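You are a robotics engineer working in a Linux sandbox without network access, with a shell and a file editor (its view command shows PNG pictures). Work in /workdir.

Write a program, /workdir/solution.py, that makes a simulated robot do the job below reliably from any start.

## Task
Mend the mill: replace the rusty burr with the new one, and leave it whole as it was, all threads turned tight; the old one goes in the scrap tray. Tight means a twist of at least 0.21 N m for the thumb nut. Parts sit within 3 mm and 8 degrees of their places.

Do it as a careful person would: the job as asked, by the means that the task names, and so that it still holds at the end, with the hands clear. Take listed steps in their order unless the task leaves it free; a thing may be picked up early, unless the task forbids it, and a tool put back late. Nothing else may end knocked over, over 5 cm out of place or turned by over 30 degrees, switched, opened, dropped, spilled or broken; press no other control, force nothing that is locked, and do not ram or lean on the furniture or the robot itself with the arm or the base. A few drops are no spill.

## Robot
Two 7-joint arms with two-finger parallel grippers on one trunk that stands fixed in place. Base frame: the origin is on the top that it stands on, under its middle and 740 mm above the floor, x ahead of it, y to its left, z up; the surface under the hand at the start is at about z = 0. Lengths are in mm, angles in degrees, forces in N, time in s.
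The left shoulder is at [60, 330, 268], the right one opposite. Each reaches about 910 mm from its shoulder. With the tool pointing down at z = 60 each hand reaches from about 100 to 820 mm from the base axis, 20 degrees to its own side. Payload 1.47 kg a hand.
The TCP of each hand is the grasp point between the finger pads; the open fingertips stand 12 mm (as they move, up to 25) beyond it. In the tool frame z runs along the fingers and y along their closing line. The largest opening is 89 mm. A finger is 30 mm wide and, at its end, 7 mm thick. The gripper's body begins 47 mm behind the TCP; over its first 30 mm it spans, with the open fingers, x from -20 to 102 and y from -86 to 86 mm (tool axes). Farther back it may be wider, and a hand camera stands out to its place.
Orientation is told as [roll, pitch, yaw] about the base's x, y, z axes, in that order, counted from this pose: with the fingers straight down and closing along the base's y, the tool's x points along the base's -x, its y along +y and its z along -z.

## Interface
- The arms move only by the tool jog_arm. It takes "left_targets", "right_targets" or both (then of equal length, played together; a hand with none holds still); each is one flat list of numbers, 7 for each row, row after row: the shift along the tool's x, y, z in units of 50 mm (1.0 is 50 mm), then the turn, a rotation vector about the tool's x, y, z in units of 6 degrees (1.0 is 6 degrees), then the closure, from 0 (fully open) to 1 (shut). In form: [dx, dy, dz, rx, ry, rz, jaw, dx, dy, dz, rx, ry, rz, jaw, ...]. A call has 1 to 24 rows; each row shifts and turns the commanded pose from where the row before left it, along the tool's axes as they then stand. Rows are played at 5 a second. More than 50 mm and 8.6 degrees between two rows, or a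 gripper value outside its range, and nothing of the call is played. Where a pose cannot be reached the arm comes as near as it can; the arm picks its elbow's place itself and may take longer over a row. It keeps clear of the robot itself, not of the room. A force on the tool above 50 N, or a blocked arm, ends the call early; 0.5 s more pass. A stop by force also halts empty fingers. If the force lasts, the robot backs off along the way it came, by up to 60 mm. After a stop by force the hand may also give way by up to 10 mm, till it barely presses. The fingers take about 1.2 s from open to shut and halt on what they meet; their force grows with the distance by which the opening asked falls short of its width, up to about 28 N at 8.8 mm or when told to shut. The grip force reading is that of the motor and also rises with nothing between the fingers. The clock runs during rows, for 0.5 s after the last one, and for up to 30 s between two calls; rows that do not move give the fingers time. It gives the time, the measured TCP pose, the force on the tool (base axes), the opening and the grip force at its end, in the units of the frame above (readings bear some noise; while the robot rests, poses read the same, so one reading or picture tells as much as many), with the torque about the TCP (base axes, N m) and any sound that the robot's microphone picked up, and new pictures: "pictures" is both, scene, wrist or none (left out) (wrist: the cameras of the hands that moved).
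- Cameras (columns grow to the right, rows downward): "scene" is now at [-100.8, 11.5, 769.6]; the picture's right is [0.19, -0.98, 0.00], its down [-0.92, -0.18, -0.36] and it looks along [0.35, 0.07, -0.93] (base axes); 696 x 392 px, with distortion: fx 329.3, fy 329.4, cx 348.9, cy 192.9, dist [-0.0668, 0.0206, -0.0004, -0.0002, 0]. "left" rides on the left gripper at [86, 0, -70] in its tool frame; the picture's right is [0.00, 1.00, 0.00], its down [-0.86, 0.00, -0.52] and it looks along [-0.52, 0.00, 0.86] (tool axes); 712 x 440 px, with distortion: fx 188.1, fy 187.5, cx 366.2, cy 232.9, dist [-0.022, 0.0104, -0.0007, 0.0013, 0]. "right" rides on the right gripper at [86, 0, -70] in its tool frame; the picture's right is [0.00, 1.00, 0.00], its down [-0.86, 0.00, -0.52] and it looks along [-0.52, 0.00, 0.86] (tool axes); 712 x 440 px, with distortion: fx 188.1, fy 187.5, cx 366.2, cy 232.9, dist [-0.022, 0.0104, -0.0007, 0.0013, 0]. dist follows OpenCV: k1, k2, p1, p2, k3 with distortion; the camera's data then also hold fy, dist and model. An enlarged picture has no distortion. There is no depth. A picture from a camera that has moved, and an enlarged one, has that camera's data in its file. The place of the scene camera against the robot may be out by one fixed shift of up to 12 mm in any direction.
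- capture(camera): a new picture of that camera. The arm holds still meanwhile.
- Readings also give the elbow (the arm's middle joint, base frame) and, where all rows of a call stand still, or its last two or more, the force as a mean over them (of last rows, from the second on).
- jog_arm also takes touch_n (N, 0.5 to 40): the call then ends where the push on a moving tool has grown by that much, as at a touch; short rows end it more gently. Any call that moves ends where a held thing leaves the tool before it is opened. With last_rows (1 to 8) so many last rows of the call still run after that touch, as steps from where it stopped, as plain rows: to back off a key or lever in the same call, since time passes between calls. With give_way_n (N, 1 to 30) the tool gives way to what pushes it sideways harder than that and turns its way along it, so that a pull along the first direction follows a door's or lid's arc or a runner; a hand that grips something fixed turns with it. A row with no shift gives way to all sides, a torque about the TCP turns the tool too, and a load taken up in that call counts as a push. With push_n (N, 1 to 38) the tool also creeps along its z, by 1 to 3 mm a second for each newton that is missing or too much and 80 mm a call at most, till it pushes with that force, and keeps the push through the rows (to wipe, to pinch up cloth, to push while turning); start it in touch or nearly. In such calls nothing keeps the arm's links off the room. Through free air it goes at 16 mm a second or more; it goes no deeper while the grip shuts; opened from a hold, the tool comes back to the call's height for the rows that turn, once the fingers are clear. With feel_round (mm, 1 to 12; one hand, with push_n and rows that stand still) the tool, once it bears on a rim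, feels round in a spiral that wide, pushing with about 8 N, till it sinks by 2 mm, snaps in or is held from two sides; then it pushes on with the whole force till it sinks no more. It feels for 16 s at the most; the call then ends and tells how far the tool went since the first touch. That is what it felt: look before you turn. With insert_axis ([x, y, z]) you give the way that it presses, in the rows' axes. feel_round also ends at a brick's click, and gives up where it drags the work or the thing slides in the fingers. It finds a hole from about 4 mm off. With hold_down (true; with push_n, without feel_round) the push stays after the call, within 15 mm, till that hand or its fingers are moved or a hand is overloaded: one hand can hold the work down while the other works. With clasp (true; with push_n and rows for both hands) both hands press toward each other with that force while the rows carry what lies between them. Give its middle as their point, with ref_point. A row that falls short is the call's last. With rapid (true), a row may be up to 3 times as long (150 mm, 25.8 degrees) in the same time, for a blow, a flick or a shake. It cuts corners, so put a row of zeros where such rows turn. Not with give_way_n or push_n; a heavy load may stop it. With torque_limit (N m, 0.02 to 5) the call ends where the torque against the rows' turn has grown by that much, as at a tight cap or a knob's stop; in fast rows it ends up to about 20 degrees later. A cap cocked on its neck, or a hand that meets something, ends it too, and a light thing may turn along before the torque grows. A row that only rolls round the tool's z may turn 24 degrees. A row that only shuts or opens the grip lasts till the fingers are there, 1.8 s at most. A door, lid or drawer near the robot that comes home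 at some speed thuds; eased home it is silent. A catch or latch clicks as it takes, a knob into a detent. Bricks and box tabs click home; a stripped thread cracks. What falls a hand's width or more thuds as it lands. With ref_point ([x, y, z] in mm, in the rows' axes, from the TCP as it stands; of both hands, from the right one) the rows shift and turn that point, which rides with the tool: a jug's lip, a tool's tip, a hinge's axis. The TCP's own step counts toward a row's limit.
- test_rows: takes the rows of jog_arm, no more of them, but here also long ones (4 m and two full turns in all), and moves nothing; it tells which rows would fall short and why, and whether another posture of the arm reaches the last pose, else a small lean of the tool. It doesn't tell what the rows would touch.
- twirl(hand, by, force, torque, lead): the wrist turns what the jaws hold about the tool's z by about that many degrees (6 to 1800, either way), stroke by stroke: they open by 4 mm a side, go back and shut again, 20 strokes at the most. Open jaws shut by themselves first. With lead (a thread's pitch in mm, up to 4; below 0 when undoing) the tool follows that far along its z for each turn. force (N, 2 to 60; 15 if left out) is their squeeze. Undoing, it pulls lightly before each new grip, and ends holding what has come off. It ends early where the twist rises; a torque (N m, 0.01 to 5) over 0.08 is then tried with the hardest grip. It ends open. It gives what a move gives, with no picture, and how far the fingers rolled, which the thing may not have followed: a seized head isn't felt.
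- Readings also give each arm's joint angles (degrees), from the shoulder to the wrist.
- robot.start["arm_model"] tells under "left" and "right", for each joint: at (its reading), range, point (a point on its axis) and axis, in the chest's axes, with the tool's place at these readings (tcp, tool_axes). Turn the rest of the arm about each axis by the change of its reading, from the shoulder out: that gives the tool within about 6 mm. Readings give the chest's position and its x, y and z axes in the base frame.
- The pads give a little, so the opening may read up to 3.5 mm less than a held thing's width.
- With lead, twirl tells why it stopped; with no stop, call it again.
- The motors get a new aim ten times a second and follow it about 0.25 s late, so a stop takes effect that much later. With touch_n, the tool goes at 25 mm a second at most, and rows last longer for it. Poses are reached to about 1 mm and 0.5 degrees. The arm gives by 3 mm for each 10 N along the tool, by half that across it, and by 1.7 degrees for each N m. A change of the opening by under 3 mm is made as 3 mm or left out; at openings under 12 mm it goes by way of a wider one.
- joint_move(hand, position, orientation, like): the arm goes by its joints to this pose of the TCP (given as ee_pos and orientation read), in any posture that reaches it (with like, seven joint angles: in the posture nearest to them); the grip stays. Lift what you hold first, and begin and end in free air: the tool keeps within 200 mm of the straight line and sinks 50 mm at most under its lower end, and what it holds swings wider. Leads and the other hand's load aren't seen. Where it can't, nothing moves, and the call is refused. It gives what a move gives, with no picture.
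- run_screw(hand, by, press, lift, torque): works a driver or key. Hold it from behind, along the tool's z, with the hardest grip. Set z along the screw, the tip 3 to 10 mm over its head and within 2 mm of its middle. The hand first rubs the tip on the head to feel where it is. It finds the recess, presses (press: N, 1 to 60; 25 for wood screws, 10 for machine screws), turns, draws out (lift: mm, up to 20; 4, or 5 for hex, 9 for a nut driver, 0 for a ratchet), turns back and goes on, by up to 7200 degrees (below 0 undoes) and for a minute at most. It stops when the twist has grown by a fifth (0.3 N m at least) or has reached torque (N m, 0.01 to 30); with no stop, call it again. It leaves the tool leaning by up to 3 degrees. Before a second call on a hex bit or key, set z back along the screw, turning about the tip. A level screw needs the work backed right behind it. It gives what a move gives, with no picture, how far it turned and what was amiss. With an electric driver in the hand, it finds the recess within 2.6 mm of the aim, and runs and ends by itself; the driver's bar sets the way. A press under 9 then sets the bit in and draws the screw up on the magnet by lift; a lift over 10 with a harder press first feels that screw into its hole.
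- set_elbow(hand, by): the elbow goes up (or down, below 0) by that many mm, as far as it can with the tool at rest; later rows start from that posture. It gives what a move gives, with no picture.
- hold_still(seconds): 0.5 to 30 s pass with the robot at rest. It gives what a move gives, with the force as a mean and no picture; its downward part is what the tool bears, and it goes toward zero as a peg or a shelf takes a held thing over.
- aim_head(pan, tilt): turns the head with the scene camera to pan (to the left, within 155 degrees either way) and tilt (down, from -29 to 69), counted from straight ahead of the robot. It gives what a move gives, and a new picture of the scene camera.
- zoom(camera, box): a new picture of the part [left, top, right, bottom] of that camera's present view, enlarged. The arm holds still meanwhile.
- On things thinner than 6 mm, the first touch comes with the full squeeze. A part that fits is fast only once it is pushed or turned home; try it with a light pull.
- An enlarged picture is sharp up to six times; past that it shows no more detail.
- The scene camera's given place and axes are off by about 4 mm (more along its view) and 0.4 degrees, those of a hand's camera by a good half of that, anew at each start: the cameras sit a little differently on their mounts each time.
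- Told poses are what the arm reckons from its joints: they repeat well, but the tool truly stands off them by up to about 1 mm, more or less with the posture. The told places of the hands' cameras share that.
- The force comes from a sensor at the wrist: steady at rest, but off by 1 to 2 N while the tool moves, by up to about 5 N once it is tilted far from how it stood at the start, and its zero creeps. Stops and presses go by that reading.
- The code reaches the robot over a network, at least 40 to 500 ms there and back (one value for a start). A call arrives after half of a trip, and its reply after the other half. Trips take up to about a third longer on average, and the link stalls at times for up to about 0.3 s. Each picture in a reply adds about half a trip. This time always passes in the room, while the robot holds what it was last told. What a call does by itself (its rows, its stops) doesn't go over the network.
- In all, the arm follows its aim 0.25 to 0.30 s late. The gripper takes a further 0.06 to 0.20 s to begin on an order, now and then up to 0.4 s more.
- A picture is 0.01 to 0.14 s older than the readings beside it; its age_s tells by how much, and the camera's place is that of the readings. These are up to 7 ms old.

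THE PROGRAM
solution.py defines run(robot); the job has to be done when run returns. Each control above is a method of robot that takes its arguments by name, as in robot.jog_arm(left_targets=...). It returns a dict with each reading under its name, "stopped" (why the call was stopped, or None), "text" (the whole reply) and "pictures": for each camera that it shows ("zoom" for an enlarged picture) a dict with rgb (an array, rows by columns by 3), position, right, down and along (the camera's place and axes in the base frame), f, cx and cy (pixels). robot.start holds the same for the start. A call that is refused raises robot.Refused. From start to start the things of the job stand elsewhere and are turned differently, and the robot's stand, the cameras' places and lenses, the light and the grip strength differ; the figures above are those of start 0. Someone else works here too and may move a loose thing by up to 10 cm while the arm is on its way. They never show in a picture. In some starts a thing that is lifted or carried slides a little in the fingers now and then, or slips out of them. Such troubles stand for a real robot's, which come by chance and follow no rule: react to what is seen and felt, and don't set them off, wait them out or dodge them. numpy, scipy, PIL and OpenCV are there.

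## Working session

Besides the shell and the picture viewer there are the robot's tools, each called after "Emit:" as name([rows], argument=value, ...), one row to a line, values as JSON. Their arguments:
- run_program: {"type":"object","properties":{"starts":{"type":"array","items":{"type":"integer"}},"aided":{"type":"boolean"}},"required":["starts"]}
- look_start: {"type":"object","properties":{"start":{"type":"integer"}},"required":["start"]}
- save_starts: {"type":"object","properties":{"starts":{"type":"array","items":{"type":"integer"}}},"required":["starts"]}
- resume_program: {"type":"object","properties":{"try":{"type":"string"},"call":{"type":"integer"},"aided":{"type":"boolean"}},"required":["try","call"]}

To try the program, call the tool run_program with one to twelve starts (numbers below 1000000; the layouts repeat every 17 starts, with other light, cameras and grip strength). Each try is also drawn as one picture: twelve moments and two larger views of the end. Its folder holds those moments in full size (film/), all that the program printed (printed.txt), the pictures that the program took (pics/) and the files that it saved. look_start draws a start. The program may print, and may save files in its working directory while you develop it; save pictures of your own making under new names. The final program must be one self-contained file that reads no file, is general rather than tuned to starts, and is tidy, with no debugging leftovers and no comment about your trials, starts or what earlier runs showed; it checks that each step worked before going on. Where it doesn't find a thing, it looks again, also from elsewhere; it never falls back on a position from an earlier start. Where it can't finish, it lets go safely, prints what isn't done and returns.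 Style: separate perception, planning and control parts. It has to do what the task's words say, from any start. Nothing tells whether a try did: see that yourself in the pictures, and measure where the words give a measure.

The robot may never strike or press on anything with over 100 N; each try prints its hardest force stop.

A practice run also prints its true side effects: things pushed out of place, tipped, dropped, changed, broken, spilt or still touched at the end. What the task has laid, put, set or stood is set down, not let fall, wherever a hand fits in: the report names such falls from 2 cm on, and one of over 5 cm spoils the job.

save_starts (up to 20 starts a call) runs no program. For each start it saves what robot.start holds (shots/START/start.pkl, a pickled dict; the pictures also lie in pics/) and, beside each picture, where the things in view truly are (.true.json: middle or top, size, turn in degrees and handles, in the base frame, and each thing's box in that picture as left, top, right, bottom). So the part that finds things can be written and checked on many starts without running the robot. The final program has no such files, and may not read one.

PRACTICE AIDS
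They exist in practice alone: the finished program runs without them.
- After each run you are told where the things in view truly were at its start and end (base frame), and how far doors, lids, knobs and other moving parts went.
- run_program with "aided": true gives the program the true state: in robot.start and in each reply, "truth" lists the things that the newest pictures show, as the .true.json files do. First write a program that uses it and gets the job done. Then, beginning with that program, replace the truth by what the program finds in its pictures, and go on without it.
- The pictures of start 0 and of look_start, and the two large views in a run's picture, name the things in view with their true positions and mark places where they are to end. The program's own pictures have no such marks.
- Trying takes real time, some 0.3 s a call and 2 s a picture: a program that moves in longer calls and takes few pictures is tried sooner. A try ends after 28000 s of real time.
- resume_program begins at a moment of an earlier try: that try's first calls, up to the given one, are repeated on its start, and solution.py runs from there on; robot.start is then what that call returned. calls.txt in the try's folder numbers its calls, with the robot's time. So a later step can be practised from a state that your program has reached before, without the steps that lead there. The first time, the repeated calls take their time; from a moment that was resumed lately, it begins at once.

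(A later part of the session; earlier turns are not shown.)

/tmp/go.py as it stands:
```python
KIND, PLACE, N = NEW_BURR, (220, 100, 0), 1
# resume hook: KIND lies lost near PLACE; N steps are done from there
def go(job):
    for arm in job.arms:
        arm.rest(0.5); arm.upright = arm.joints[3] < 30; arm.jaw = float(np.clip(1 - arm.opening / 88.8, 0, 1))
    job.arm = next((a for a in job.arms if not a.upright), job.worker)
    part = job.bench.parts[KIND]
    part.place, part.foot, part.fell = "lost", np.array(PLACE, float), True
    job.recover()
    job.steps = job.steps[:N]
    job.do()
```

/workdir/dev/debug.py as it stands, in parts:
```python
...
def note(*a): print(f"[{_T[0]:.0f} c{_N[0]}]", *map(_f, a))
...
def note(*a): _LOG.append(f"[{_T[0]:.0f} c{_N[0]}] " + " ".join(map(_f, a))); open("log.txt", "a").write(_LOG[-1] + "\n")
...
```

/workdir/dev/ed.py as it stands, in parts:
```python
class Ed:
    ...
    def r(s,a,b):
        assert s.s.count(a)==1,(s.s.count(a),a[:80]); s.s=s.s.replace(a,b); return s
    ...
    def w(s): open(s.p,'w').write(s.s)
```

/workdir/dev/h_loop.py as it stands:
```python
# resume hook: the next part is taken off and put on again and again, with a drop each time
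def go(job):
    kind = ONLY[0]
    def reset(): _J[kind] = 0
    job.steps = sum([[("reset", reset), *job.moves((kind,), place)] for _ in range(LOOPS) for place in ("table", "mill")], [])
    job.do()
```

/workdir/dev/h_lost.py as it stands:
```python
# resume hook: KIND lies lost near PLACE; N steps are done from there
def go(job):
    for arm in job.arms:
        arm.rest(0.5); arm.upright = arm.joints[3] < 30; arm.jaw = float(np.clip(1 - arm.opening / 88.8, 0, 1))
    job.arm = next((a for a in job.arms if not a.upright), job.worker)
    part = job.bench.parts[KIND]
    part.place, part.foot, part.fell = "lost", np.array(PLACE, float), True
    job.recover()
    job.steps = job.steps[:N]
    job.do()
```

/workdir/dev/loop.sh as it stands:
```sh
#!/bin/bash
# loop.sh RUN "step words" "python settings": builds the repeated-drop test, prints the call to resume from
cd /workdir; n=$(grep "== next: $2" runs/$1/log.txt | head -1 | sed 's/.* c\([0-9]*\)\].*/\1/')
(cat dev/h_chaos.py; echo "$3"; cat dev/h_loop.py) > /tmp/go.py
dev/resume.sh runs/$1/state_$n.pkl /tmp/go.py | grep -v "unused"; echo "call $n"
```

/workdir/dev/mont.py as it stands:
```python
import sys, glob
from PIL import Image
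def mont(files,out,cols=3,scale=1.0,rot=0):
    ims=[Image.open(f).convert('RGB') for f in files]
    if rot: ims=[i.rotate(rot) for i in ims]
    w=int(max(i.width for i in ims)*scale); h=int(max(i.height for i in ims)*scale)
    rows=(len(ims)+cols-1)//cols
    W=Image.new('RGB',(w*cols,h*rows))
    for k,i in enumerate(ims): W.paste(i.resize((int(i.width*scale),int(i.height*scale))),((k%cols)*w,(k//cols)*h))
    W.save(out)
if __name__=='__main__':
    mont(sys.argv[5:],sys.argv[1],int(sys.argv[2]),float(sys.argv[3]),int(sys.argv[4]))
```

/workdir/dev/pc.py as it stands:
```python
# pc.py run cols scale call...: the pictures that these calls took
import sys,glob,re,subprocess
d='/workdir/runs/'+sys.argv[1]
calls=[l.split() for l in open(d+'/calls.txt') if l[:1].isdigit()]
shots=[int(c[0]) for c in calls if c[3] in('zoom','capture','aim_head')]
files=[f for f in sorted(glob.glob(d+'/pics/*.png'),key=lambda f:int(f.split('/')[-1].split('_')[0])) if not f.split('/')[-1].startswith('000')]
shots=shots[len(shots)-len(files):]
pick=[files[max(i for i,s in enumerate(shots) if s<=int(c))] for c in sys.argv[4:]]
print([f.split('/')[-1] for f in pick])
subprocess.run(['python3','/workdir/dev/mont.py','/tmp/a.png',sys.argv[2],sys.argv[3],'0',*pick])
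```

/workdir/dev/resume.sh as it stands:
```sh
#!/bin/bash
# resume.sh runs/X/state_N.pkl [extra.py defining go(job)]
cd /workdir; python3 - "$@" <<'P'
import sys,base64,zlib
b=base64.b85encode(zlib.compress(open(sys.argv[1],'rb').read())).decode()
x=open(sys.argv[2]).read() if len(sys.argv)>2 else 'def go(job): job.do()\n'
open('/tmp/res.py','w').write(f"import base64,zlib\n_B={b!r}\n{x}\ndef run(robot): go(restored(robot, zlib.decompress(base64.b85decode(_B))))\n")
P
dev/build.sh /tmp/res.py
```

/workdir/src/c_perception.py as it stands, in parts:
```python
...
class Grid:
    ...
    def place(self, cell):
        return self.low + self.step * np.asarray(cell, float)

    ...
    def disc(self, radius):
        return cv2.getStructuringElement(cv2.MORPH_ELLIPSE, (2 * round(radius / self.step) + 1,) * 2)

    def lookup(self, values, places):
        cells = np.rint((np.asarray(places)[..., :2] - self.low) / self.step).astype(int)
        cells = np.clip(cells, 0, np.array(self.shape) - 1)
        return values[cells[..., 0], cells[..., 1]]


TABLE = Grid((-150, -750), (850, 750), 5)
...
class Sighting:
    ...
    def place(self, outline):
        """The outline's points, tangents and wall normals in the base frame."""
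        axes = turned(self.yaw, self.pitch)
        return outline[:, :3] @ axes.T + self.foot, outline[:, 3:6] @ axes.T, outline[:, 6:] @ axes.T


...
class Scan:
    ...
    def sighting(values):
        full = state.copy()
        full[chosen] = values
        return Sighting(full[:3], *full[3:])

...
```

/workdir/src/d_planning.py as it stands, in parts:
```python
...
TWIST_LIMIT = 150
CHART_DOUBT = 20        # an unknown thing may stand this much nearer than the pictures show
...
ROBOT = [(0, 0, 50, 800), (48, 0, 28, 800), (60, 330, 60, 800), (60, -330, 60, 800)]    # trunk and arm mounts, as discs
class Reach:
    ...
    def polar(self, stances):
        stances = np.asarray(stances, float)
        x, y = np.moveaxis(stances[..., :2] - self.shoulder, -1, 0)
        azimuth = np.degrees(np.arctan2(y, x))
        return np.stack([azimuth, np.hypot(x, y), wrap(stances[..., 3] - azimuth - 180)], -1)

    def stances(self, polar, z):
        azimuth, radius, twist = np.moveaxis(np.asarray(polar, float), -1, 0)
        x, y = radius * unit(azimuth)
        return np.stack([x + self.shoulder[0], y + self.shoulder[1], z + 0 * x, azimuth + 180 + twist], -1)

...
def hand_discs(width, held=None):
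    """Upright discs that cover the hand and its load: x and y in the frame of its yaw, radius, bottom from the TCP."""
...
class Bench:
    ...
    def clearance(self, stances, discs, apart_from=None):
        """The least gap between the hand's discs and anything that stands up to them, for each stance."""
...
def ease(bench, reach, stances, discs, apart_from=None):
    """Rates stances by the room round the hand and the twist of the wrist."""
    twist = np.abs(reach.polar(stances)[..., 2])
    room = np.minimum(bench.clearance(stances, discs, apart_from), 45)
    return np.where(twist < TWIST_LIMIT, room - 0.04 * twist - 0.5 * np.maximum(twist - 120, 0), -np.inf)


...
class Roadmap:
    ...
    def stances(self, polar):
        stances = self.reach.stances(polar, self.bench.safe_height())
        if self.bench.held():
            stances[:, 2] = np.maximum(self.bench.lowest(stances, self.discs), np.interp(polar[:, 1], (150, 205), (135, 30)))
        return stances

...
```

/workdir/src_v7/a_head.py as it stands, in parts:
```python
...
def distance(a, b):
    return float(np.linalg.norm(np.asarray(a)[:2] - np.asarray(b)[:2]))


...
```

```bash
cd /workdir/dev; cat > /tmp/e.py <<'EOF'
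from ed import Ed
Ed('d_planning.py').r('''    fit = (bench.clearance(stances, discs) > 12) & (ease(bench, taker, next_grips, hand_discs(part.kind.width)) > 5)
''', '''    fit = ((bench.clearance(stances, discs) > 12) & (ease(bench, taker, next_grips, hand_discs(part.kind.width)) > 5)
           & (np.abs(taker.polar(next_grips)[:, 2]) < TWIST_LIMIT - 15))
''').w()
EOF
PYTHONPATH=. python3 /tmp/e.py; cat >> h_loop.py <<'EOF'
def print(*a, **k):
    note("PRINT", *a)
    if a[0] != "Setback:": _b.print(*[str(x)[:60] for x in a])
EOF
cat > sum.sh <<'EOF'
#!/bin/bash
# sum.sh RUN: drops, setbacks and step ends, tersely
grep -h 'CHAOS\|Setback\|== next: reset\|Not done\|tipped' /workdir/runs/$1/log.txt | grep -v "Setback: chaos" | sed 's/^\[\([0-9]*\) \(c[0-9]*\)\] /\2 /; s/CHAOS .* from \(\[.*\]\) opening.*true \(.*\)/\nDROP \1 \2/; s/PRINT Setback: //; s/== next: reset/OK/; s/tipped.*/tip/; s/\.00//g; s/stopped in row.*left the tool.*/NATURAL/; s/the //g; s/  */ /g' | cut -c1-90 | tr '\n' ';' | sed 's/;\(c[0-9]*\) ;DROP/\n\1 DROP/g'; echo
EOF
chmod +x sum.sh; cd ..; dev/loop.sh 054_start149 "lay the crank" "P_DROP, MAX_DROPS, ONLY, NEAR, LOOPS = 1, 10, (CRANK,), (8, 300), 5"
```

```text
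2122 solution.py
call 146
```

Emit:
resume_program(try="054_start149", call=146, aided=true)

```text
start 149: the program ran to its end; ended at 294 s after 97 calls; force stops 0; side effects: none; picture: runs/057_start149/film.png
truly, at the start (base frame, mm): new burr middle [229.0, 327.0, 20.0], turned -177.0 degrees; brass bush middle [150.0, 62.0, 74.0], turned -135.0 degrees; brass hopper middle [150.0, 62.0, 68.0], turned -135.0 degrees; notched collar middle [150.0, 62.0, 96.0], turned -135.0 degrees; mill crank middle [118.0, 30.0, 121.0], turned -135.0 degrees; thumb nut middle [150.0, 62.0, 118.0], turned -135.0 degrees; rusty burr middle [150.0, 62.0, 46.0], turned -135.0 degrees; scrap tray top [306.0, 227.0, 4.0], turned -117.0 degrees; leaflet middle [521.0, 35.0, 133.0], turned -126.0 degrees; scrap tray middle [306.0, 227.0, 13.0], turned -117.0 degrees
truly, at the end (base frame, mm): new burr middle [229.0, 327.0, 20.0], turned -177.0 degrees; brass bush middle [150.0, 62.0, 74.0], turned -135.0 degrees; brass hopper middle [150.0, 63.0, 68.0], turned -135.0 degrees; notched collar middle [150.0, 63.0, 96.0], turned -135.0 degrees; mill crank middle [152.0, -61.0, 13.0], turned -159.0 degrees; thumb nut middle [181.0, -91.0, 8.0], turned -119.0 degrees; rusty burr middle [150.0, 62.0, 46.0], turned -135.0 degrees; scrap tray top [306.0, 227.0, 4.0], turned -117.0 degrees
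Not done: put on the crank; reset; lay the crank aside; rese
```

```bash
cd /workdir; dev/sum.sh 057_start149; dev/loop.sh 054_start158 "lay the crank" "P_DROP, MAX_DROPS, ONLY, NEAR, LOOPS = 1, 10, (CRANK,), (8, 300), 5"
```

```text
c165 ;DROP [165. 22. 133.] ((152 -61 13) -159 80);c176 OK;c178 left hand finds no way to its place for crank;c191 right arm cannot swing to its place;c198 right arm cannot swing to its place;c203 right arm cannot swing to its place;c208 right arm cannot swing to its place;c213 right arm cannot swing to its place;c218 right arm cannot swing to its place;c223 right arm cannot swing to its place;c228 right arm cannot swing to its place;c233 right arm cannot swing to its place;c238 right arm cannot swing to its place;c243 right arm cannot swing to its place;c243 PRINT Not done: put on crank; reset; lay crank aside; reset; put on crank; reset; lay;
2122 solution.py
call 126
```

```bash
cd /workdir; cut -c1-330 runs/057_start149/log.txt | sed -n '1,24p'; python3 -c "
from PIL import Image
a=Image.open('/workdir/runs/057_start149/film.png'); a.crop((0,600,1280,1000)).save('/tmp/a.png')"
```

```text
[0 c146] == next: lay the crank aside
[224 c152] way crank False 16 30.82 [ 56. -36.  14. 157.  10.  59. 108.]
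[230 c156] lift crank [-0.33  0.12 26.8 ] 0.00
[242 c165] CHAOS crank from [165.  22. 133.] opening 0.00 true ((152.00 -61.00 13.00) -159.00 80)
[242 c165] PRINT Setback: chaos: the held thing left the tool
[244 c166] lost crank [154.63  49.69 133.2 ]
[250 c172] way crank False 6 42.82 [ 77. -34.  -5. 159.  -4.  55.  78.]
[251 c174] on spindle crank None
[254 c176] spot crank ([-52.34  14.76   0.  ] [-206.97  -34.93 -133.2 ] 178.06 0.57 None)
[254 c176] == next: reset
[254 c176] == next: put on the crank
[254 c177]   test: left hand would fall short: row 15, 16, 17, 18, 19 (row 15: the arm would meet the robot's body; short by 23.0 mm and 1.0 degrees; no clear posture re
[254 c178]   test: left hand would fall short: row 19, 20, 21, 22 (row 19: the arm would meet the robot's body; short by 33.0 mm and 1.0 degrees; no clear posture reache
[254 c178] PRINT Setback: the left hand finds no way to its place for the crank
[266 c185] REFUSED joint_move it found no way there; nothing moved
[268 c187] REFUSED joint_move it found no way there; nothing moved
[269 c189] REFUSED joint_move it found no way there; nothing moved
[271 c191] REFUSED joint_move it found no way there; nothing moved
[271 c191] PRINT Setback: the right arm cannot swing to its place
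[272 c193] REFUSED joint_move it found no way there; nothing moved
[272 c194] REFUSED joint_move it found no way there; nothing moved
[274 c196] REFUSED joint_move it found no way there; nothing moved
[274 c198] REFUSED joint_move it found no way there; nothing moved
[274 c198] PRINT Setback: the right arm cannot swing to its place
```

View /tmp/a.png

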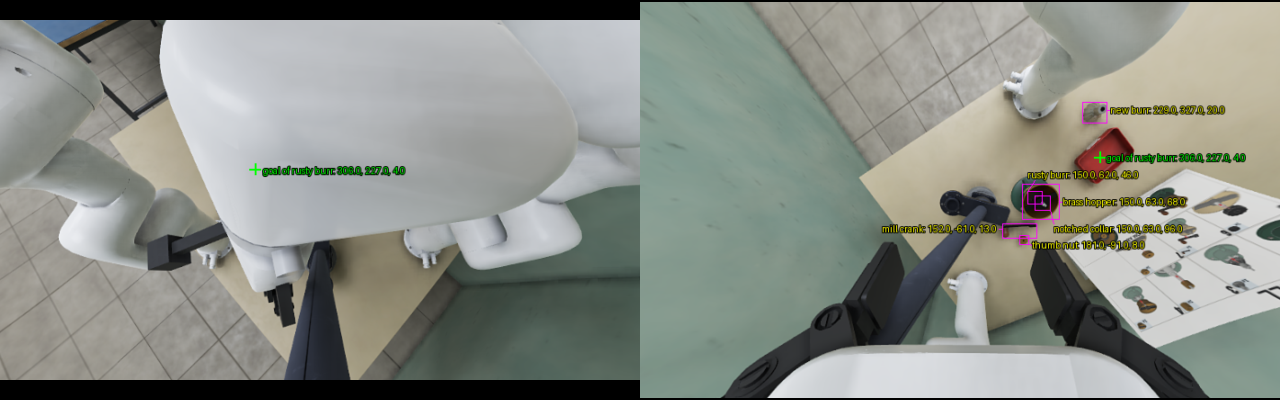

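```bash
cd /workdir/dev; cat > /tmp/e.py <<'EOF'
from ed import Ed
Ed('d_planning.py').r('''    return stances[np.argmin(np.linalg.norm(stances[:, :2] - wanted[:2], axis=1) + 20 * jut)]
''', '''    by_trunk = np.maximum(150 - np.linalg.norm(stances[:, :2], axis=1), 0)
    return stances[np.argmin(np.linalg.norm(stances[:, :2] - wanted[:2], axis=1) + 20 * (jut + by_trunk))]
''').r('''            return (TABLE.lookup(self.open_space, sighting.foot) > -CHART_DOUBT - 10
                    and all(distance(disc, sighting.foot) > disc[2] for disc in (*ROBOT, *others)))
''', '''            return (self.has_room_at(sighting.foot) and TABLE.lookup(self.open_space, sighting.foot) > -CHART_DOUBT - 10
                    and all(distance(disc, sighting.foot) > disc[2] for disc in others))
''').r('''    def best_sighting(self, sightings, part):
''', '''    @staticmethod
    def has_room_at(place):
        """Tells that a place is neither in the robot nor behind it."""
        return place[0] > 0 and all(distance(disc, place) > disc[2] for disc in ROBOT)

    def best_sighting(self, sightings, part):
''').w()
e = Ed('d_planning.py')
e.r('''    @staticmethod
    def has_room_at(place):
        """Tells that a place is neither in the robot nor behind it."""
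        return place[0] > 0 and all(distance(disc, place) > disc[2] for disc in ROBOT)

''', '').r("self.has_room_at(", "before_robot(").r('''class Bench:
''', '''def before_robot(place):
    return place[0] > 0 and all(distance(disc, place) > disc[2] for disc in ROBOT)


class Bench:
''').w()
Ed('f_job.py').r('''        if found and distance(found.foot, bench.mill.foot) < 45:
''', '''        if found and (distance(found.foot, bench.mill.foot) < 45 or not before_robot(found.foot)):
''').w()
EOF
PYTHONPATH=. python3 /tmp/e.py; cd ..; dev/loop.sh 054_start149 "lay the crank" "P_DROP, MAX_DROPS, ONLY, NEAR, LOOPS = 1, 10, (CRANK,), (8, 300), 5"
```

```text
2127 solution.py
call 146
```

Emit:
resume_program(try="054_start149", call=146, aided=true)

```text
start 149: the program ran to its end; ended at 1451 s after 617 calls; force stops 0; side effects: none; picture: runs/058_start149/film.png
truly, at the start (base frame, mm): new burr middle [229.0, 327.0, 20.0], turned -177.0 degrees; brass bush middle [150.0, 62.0, 74.0], turned -135.0 degrees; brass hopper middle [150.0, 62.0, 68.0], turned -135.0 degrees; notched collar middle [150.0, 62.0, 96.0], turned -135.0 degrees; mill crank middle [118.0, 30.0, 121.0], turned -135.0 degrees; thumb nut middle [150.0, 62.0, 118.0], turned -135.0 degrees; rusty burr middle [150.0, 62.0, 46.0], turned -135.0 degrees; scrap tray top [306.0, 227.0, 4.0], turned -117.0 degrees; leaflet middle [521.0, 35.0, 133.0], turned -126.0 degrees; scrap tray middle [306.0, 227.0, 13.0], turned -117.0 degrees
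truly, at the end (base frame, mm): new burr middle [229.0, 327.0, 20.0], turned -177.0 degrees; brass bush middle [150.0, 62.0, 74.0], turned -135.0 degrees; brass hopper middle [281.0, -220.0, 24.0], turned 111.0 degrees; notched collar middle [180.0, -160.0, 5.0], turned 133.0 degrees; mill crank middle [419.0, 233.0, 7.0], turned -64.0 degrees; thumb nut middle [180.0, -80.0, 8.0], turned -149.0 degrees; rusty burr middle [150.0, 62.0, 46.0], turned -135.0 degrees; scrap tray top [304.0, 228.0, 4.0], turned -116.0 degrees; leaflet middle [521.0, 35.0, 133.0], turned -126.0 degrees; scrap tray middle [304.0, 228.0, 13.0], turned -116.0 degrees
Not done: put on the crank; reset; lay the crank aside; rese
```

```bash
cd /workdir; dev/sum.sh 058_start149; dev/loop.sh 054_start158 "lay the crank" "P_DROP, MAX_DROPS, ONLY, NEAR, LOOPS = 1, 10, (CRANK,), (8, 300), 5"
```

```text
c165 ;DROP [186. 40. 138.] ((100 3 13) -51 80);c196 fingers touched something over crank;c205 camera does not show crank;c233 fingers touched something over crank;c259 fingers did not meet crank;c285 fingers touched something over crank;c302 crank is nowhere to be had;c401 tip;c414 OK
c434 DROP [368. 251. 49.] ((419 233 7) -64 161);c454 fingers touched something over crank;c467 fingers touched something over crank;c505 camera does not show crank;c525 fingers touched something over crank;c564 camera does not show crank;c590 fingers touched something over crank;c629 camera does not show crank;c655 fingers touched something over crank;c694 camera does not show crank;c720 fingers touched something over crank;c759 camera does not show crank;c763 PRINT Not done: put on crank; reset; lay crank aside; reset; put on crank; reset; lay;
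2127 solution.py
call 126
```

Emit:
resume_program(try="054_start158", call=126, aided=true)

```text
start 158: the program ran to its end; ended at 1412 s after 660 calls; force stops 0; side effects: none; picture: runs/059_start158/film.png
truly, at the start (base frame, mm): new burr middle [215.0, -94.0, 20.0], turned 111.0 degrees; brass hopper middle [212.0, -250.0, 68.0], turned -90.0 degrees; notched collar middle [212.0, -250.0, 96.0], turned -90.0 degrees; mill crank middle [212.0, -295.0, 121.0], turned -90.0 degrees; thumb nut middle [212.0, -250.0, 118.0], turned -90.0 degrees; rusty burr middle [212.0, -250.0, 46.0], turned -90.0 degrees; scrap tray top [115.0, 166.0, 4.0], turned -3.0 degrees; leaflet middle [504.0, -85.0, 133.0], turned -94.0 degrees
truly, at the end (base frame, mm): new burr middle [215.0, -94.0, 20.0], turned 111.0 degrees; brass hopper middle [212.0, -249.0, 68.0], turned -90.0 degrees; notched collar middle [212.0, -250.0, 97.0], turned -91.0 degrees; mill crank middle [212.0, -298.0, 116.0], turned -90.0 degrees; thumb nut middle [363.0, -401.0, 8.0], turned 107.0 degrees; rusty burr middle [212.0, -250.0, 46.0], turned -90.0 degrees; scrap tray top [115.0, 166.0, 4.0], turned -3.0 degrees; leaflet middle [504.0, -85.0, 133.0], turned -94.0 degrees
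The mill is mended.
```

```bash
cd /workdir; dev/sum.sh 059_start158
```

```text
c142 ;DROP [ 301. -350. 58.] ((295 -362 21) -115 0);c153 OK
c174 DROP [ 281. -277. 116.] ((282 -315 21) -149 0);c207 OK
c221 DROP [ 303. -316. 99.] ((328 -322 13) -67 80);c242 fingers touched something over crank;c286 tip;c299 OK
c321 DROP [ 286. -290. 109.] ((343 -287 13) -52 80);c353 tip;c390 OK
c405 DROP [ 275. -265. 131.] ((309 -255 21) -124 0);c417 OK
c438 DROP [ 323. -225. 119.] ((347 -227 13) -110 80);c486 tip;c519 OK
c534 DROP [ 296. -459. 49.] ((283 -466 21) -146 0);c545 OK
c566 DROP [ 304. -339. 57.] ((313 -373 13) -83 80);c616 tip;c653 OK
c668 DROP [ 226. -251. 138.] ((342 -361 13) 145 80);c720 tip;c733 OK
c753 DROP [ 259. -540. 50.] ((243 -530 21) 143 0);
```

```bash
cd /workdir; sed -n '/c434\] CHAOS/,$p' runs/058_start149/log.txt | grep -v "None$\|test:" | cut -c1-160 | head -30; python3 dev/pc.py 058_start149 3 0.6 443 480 497
```

```text
[675 c434] CHAOS crank from [368. 251.  49.] opening 0.00 true ((419.00 233.00 7.00) -64.00 161)
[675 c434] PRINT Setback: chaos: the held thing left the tool
[677 c435] lost crank [362.71 281.06  49.2 ]
[684 c441] way crank False 8 44.05 [ -4. -40.  13. 162.  10.  58.  -8.]
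[687 c444] spot crank ([398.16 277.7    0.  ] [ 35.45  -3.37 -49.2 ] 294.67 0.73 None)
[698 c447] way crank False 16 73.00 [-20. -22.  28. 148.  13.  53. 113.]
[700 c450] spot crank ([398.67 273.75   0.  ] [ 0.51 -3.95  0.  ] 294.93 0.72 None)
[705 c452] way crank False 2 69.04 [  8. -19.   2. 148.   1.  51. 124.]
[711 c454] PRINT Setback: the fingers touched something over the crank
[724 c460] way crank False 21 25.78 [ 35. -21. -25. 148. -11.  52. -47.]
[727 c463] spot crank ([398.82 277.2    0.  ] [0.14 3.45 0.  ] 294.91 0.64 None)
[731 c465] way crank False 2 33.15 [ 10. -20.  -1. 149.  -0.  51. -56.]
[737 c467] PRINT Setback: the fingers touched something over the crank
[744 c472] way crank False 8 36.46 [  0. -30.   8. 156.   5.  54.  -4.]
[750 c477] way crank False 9 48.00 [ -2. -25.  17. 152.   9.  53.  60.]
[761 c483] way crank False 19 52.04 [ 36. -22. -34. 147. -15.  53. -85.]
[773 c494] spot crank ([436.2 202.6   0. ] [ 37.38 -74.6    0.  ] 42.00 0.66 0)
[773 c496] spot crank ([435.8 202.6   0. ] [ 36.98 -74.6    0.  ] 42.00 0.69 0)
[773 c498] spot crank ([436.2 203.    0. ] [ 37.38 -74.2    0.  ] 42.00 0.64 0)
[773 c499] spot crank ([436.  202.6   0. ] [ 37.18 -74.6    0.  ] 42.00 0.70 0)
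[839 c503] way crank False 8 1.15 [ 14. -16.   8. 145.   3.  51.  32.]
[840 c505] PRINT Setback: the camera does not show the crank
[848 c510] way crank False 2 3.90 [ 14. -16.   8. 145.   3.  51.  31.]
[855 c514] way crank False 2 3.90 [ 14. -16.   8. 146.   3.  51.  31.]
[856 c516] spot crank ([396.69 277.09   0.  ] [-39.31  74.49   0.  ] 290.28 0.55 None)
[863 c518] way crank False 14 28.62 [ -8. -21.  16. 149.   8.  52. 113.]
[865 c521] spot crank ([398.68 273.24   0.  ] [ 2.   -3.85  0.  ] 295.75 0.71 None)
[870 c523] way crank False 2 73.00 [  5. -19.   4. 148.   2.  51. 124.]
[876 c525] PRINT Setback: the fingers touched something over the crank
[887 c531] way crank False 16 34.02 [ 24. -30. -14. 156.  -9.  54.   7.]
['485_left.png', '533_zoom.png', '551_zoom.png']
```

View /tmp/a.png

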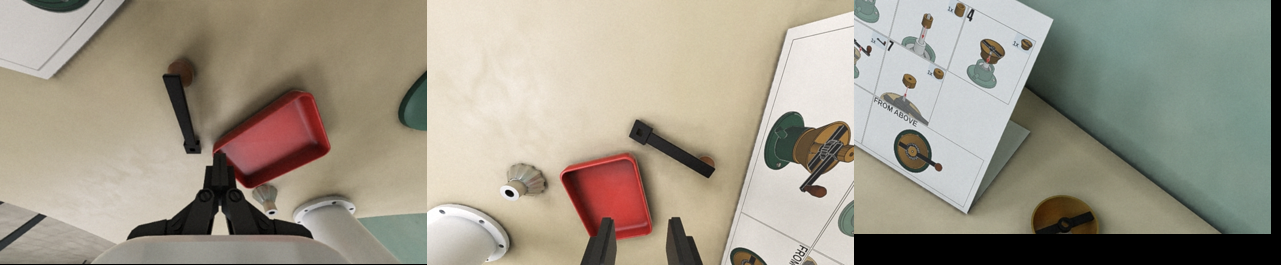

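```bash
cd /workdir; dev/loop.sh 054_start148 "lay the thumb nut" "P_DROP, MAX_DROPS, ONLY, NEAR, LOOPS = 1, 10, (NUT,), (8, 200), 5"; for r in 155:notched 156:bush 157:"put the rusty" 159:"put on the new"; do grep "== next: \(lay the \)\?${r#*:}" runs/054_start${r%%:*}/log.txt | head -1; done
```

```text
2127 solution.py
call 58
[627 c384] == next: lay the notched collar aside
[305 c193] == next: lay the bush aside
[300 c184] == next: put the rusty burr in the tray
[318 c200] == next: put on the new burr
```

```bash
cd /workdir; ls; wc -l src/*.py; ls runs | tail -30
```

```text
dev
pics
runs
shots
solution.py
src
src_v1
src_v2
src_v3
src_v4
src_v5
src_v5b
src_v6
src_v7
start0
    56 src/a_head.py
   153 src/b_drawing.py
   486 src/c_perception.py
   420 src/d_planning.py
   184 src/e_control.py
   686 src/f_job.py
  1985 total
053_start143
053_start144
053_start145
053_start146
053_start147
054_start148
054_start149
054_start150
054_start151
054_start152
054_start153
054_start154
054_start155
054_start156
054_start157
054_start158
054_start159
055_start160
055_start162
055_start163
055_start164
055_start165
055_start166
055_start167
055_start168
055_start169
056_start168
057_start149
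058_start149
059_start158
```

```bash
cd /workdir; cat src/a_head.py src/b_drawing.py
```

```text
"""Mends the hand mill: takes it apart, scraps the rusty burr, fits the new one and rebuilds the mill.

Lengths are in mm, angles in degrees, forces in N and torques in N m. The file has five parts: the
drawing of the mill, perception, planning, control, and the job that uses them.
"""
from collections import Counter
from copy import copy
from dataclasses import dataclass, field, replace
from functools import cache, cached_property, partial

import cv2
import numpy as np
from scipy import ndimage
from scipy.optimize import differential_evolution, least_squares
from scipy.sparse import coo_matrix, csgraph
from scipy.spatial import cKDTree
from scipy.spatial.transform import Rotation

HANDS = ("left", "right")
FINGERS_DOWN = np.diag([-1.0, 1.0, -1.0])


class Setback(Exception):
    """A step did not work out; it may be tried again after a fresh look."""


def wrap(angle, period=360.0):
    return (angle + period / 2) % period - period / 2


def unit(angle):
    return np.array([np.cos(np.radians(angle)), np.sin(np.radians(angle))])


def bearing(vector):
    return float(np.degrees(np.arctan2(vector[1], vector[0])))


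def distance(a, b):
    return float(np.linalg.norm(np.asarray(a)[:2] - np.asarray(b)[:2]))


def at_height(places, z):
    places = np.asarray(places, float)[..., :2]
    return np.concatenate([places, np.full((*places.shape[:-1], 1), z, float)], axis=-1)


def turned(yaw, pitch=0.0, roll=0.0):
    return Rotation.from_euler("xyz", [roll, pitch, yaw], degrees=True).as_matrix()


def tool_axes(yaw, pitch=0.0):
    """The tool's axes at a yaw; a pitch raises the side of the hand that carries the camera."""
    return turned(yaw, pitch) @ FINGERS_DOWN


# ----------------------------------------------------------------------------------------------------
# The drawing of the mill. Each part has its origin at its foot, on the spindle's axis, with x along
# the crank. An outline has one row per edge point: place, tangent, and the outward normal of the wall
# that has to face the camera for the point to show (zeros where it shows from all round).
# ----------------------------------------------------------------------------------------------------

def arc(radius, z, start=0.0, end=360.0, foot=False):
    count = int(np.clip(np.radians(end - start) * radius / 0.8, 2, 100))
    out = unit(start + (np.arange(count) + 0.5) * (end - start) / count).T
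    flat = np.zeros((count, 1))
    return np.hstack([radius * out, flat + z, -out[:, 1:], out[:, :1], flat, out * foot, flat])


def edge(a, b, z, out=(0.0, 0.0)):
    a, b = np.array(a, float), np.array(b, float)
    length = np.linalg.norm(b - a)
    count = int(np.clip(length / 0.9, 2, 36))
    shares = (np.arange(count) + 0.5) / count
    return np.array([[*(a + s * (b - a)), z, *((b - a) / length), 0, *out, 0] for s in shares])


def wall(a, b, low, high):
    """The silhouette of a wall that faces right on the way from a to b: its foot from the front, else its top."""
    out = unit(bearing(np.subtract(b, a)) - 90)
    return np.vstack([edge(a, b, low, out), edge(a, b, high, -out)])


def block(half, low, high):
    corners = [half * np.sqrt(2) * unit(45 + 90 * k) for k in range(5)]
    return np.vstack([wall(a, b, low, high) for a, b in zip(corners, corners[1:])])


def bar(start, end, half, low, high):
    return np.vstack([wall((start, -half), (end, -half), low, high), wall((end, half), (start, half), low, high)])


def rectangle(x, y, z, corner=10):
    return np.vstack([edge((corner - x, side * y), (x - corner, side * y), z) for side in (-1, 1)]
                     + [edge((side * x, corner - y), (side * x, y - corner), z) for side in (-1, 1)])


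def teeth(z, foot=False):
    rows = []
    for a in range(0, 360, 30):
        rows += [arc(19.0, z, a - 14, a - 1, foot), arc(17.2, z, a + 3.5, a + 11.5, foot)]
        if not foot:
            rows += [edge(19.0 * unit(a), 17.2 * unit(a + 3), z), edge(17.2 * unit(a + 12), 19.0 * unit(a + 15), z)]
    return np.vstack(rows)


def raised(outline, z):
    return outline + np.array([0, 0, z, 0, 0, 0, 0, 0, 0])


@dataclass(frozen=True, eq=False)
class Kind:
    name: str
    colour: str         # of the top face
    seat: float         # height of the foot in the whole mill
    top: float          # height of the top face at the bore
    width: float        # between the fingers
    tips: float         # height of the fingertips in the grip
    period: float       # turn after which the part looks the same; 0 for a round one
    discs: tuple        # (x, radius, height) of upright discs that cover it
    face: tuple         # radius and height of a ring on its top face, whose colour tells it from others
    outline: np.ndarray


BORE, MOUTH = 5.5, 6.45     # radii of the bore, and of its chamfer under the collar and the bush
BURR_OUTLINE = np.vstack([arc(11.0, 40), arc(BORE, 40)])
HOPPER_RIM = np.vstack([arc(49.95, 44), arc(46.85, 44)])
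CRANK_ARM = bar(16, 74, 6.8, 1, 4.9)

NUT = Kind("thumb nut", "brass", 110, 16, 28.4, 5, 0, ((0, 14.5, 16),), (9, 16),
           np.vstack([arc(14.4, 16), arc(3.2, 16), arc(14.4, 5, foot=True)]))
CRANK = Kind("crank", "black", 101, 9, 22, 2, 360, ((0, 16, 9), (26, 10, 9), (44, 10, 9), (62, 10, 9), (88, 14, 41)),
             (8, 9), np.vstack([block(11, 0, 9), CRANK_ARM]))
COLLAR = Kind("notched collar", "black", 91, 10, 38, 2, 30, ((0, 19, 10),), (11, 10),
              np.vstack([arc(BORE, 10), teeth(10), teeth(0, foot=True)]))
HOPPER = Kind("hopper", "brass", 44, 47, 22, 38, 180, ((0, 50, 47),), (48.4, 44),
              np.vstack([HOPPER_RIM, arc(BORE, 47), bar(14, 44, 7.3, 39.6, 42.5), bar(-44, -14, 7.3, 39.6, 42.5)]))
BUSH = Kind("bush", "brass", 66, 15, 18.8, 2, 0, ((0, 9.4, 15),), (7.5, 15),
            np.vstack([arc(9.4, 15), arc(BORE, 15), arc(9.4, 0, foot=True)]))
OLD_BURR = Kind("rusty burr", "rust", 26, 40, 22, 29, 0, ((0, 25.5, 40),), (8.2, 40), BURR_OUTLINE)
NEW_BURR = Kind("new burr", "steel", 26, 40, 22, 29, 0, ((0, 25.5, 40),), (8.2, 40), BURR_OUTLINE)


def drum(*rings, x=0.0):
    """The corners of a convex solid of revolution, from its rings' radii and heights."""
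    return np.vstack([at_height(radius * unit(np.arange(0, 360, 20)).T + (x, 0), z) for radius, z in rings])


def ball(radius):
    return drum(*(radius * unit(angle) for angle in range(-75, 76, 30)))


def box(xs, ys, zs):
    return np.array([(x, y, z) for x in xs for y in ys for z in zs], float)


class Lie:
    """A way in which a part may lie after a fall.

    The origin is on the table under the part's middle (the crank's: under its knob). On its side, its top points along -x.
    The holds are where the fingers grip it, closing along y and, if they can, along x: x, y and the width between them.
    A part that is adrift leans on something in no known way. It counts as a ball, and may hang so much lower than that.
    """

    def __init__(self, solids, axes, period, holds, adrift=0):
        solids = [solid @ axes.T for solid in solids]
        corners = np.vstack(solids)
        origin = (corners[:, 0].min() + corners[:, 0].max()) / 2, solids[0][:, 1].mean(), corners[:, 2].min()
        self.solids, self.period, self.holds = [solid - origin for solid in solids], period, holds
        self.tipped, self.adrift = axes[2, 2] < 0.5, adrift
        self.radius = np.linalg.norm((corners - origin)[:, :2], axis=1).max()
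        self.discs = ((0, self.radius + adrift, np.ptp(corners[:, 2])),)


ON_ITS_SIDE, UPSIDE_DOWN, PROPPED_UP = turned(0, -90), turned(0, 180), turned(0)
NUT_SOLIDS = [drum((14.4, 5), (14.4, 16)), drum((7.5, 0), (7.5, 5))]
COLLAR_SOLIDS = [drum((18.5, 0), (18.5, 10))]
BUSH_SOLIDS = [drum((9.4, 0), (9.4, 15))]
HOPPER_SOLID = drum((26, 0), (31, 5), (50, 44))
BURR_SOLIDS = [drum((25.5, 0), (25.5, 4), (13, 24)), drum((11, 24), (11, 40))]
CRANK_SOLIDS = [drum((7.5, 15), (12, 24), (12, 35), (6, 41), x=88), drum((6, 5), (7.5, 15), x=88),
                box((11, 97), (-6.8, 6.8), (0.5, 5)), box((-11, 11), (-11, 11), (0, 9))]
OVERTURNED = {NUT: Lie(NUT_SOLIDS, UPSIDE_DOWN, 0, [(-1, 0, 28.4), (0, 0, 28.4)]),
              COLLAR: Lie(COLLAR_SOLIDS, UPSIDE_DOWN, 0, [(1, 0, 38), (0, 0, 38)]),
              HOPPER: Lie([HOPPER_SOLID], UPSIDE_DOWN, 0, [(-6, 0, 70), (0, 0, 70)], adrift=45),
              BUSH: Lie(BUSH_SOLIDS, UPSIDE_DOWN, 0, [(-6, 0, 18.8), (0, 0, 18.8)])}
LIES = {NUT: [Lie(NUT_SOLIDS, ON_ITS_SIDE, 360, [(-9, 0, 28.4), (0, 0, 16)]), OVERTURNED[NUT]],
        CRANK: [Lie(CRANK_SOLIDS, turned(0, -82) @ turned(90 * side), 360, [(-9, 0, 24), (17, -40 * side, 5.5)])
                for side in (-1, 1)],
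        COLLAR: [Lie(COLLAR_SOLIDS, ON_ITS_SIDE, 180, [(-11, 0, 38), (0, 0, 10)]),
                 Lie(COLLAR_SOLIDS, PROPPED_UP, 0, [(0, 0, 38), (0, 0, 38)])],
        BUSH: [Lie(BUSH_SOLIDS, ON_ITS_SIDE, 180, [(-9, 0, 18.8), (0, 0, 15)])],
        **{kind: [Lie([size * solid for solid in BURR_SOLIDS], turned(0, -111), 360, [(-25, 0, 22)])]
           for kind, size in ((OLD_BURR, 1), (NEW_BURR, 1.05))}}       # the new one shows by its edges, and so a little larger
ADRIFT = {kind: Lie([ball(radius)], PROPPED_UP, 0, [(0, 0, width)] * 2, adrift=hang) for kind, radius, width, hang in (
    (NUT, 13, 31, 12), (CRANK, 12, 26, 85), (COLLAR, 16, 38, 12), (BUSH, 10, 23, 10), (OLD_BURR, 21, 54, 20), (NEW_BURR, 21, 54, 20))}
LEVEL_HOPPER, TILTED_HOPPER = (Lie([ball(10)], PROPPED_UP, 180, [(0, 0, width)], adrift=80) for width in (10, 34))     # held by the wall
OVERTURNED_NUT_OUTLINE = np.vstack([arc(14.4, 11), arc(7.5, 16), arc(4, 16), arc(14.4, 0, foot=True)])

MILL_OUTLINE = np.vstack([raised(HOPPER_RIM, HOPPER.seat), raised(arc(14.4, 16), NUT.seat)])
MILL_RADIUS = 62        # foot and spout
STUD_TOP = 123
THREAD_PITCH = 1.0
THREAD_TURNS = 6
TRAY_SIZE, TRAY_FLOOR, TRAY_HEIGHT = (130, 100), 4, 26
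TRAY_OUTLINE = rectangle(65, 50, TRAY_HEIGHT)
TRAY_RIM = rectangle(63, 48, TRAY_HEIGHT)
```

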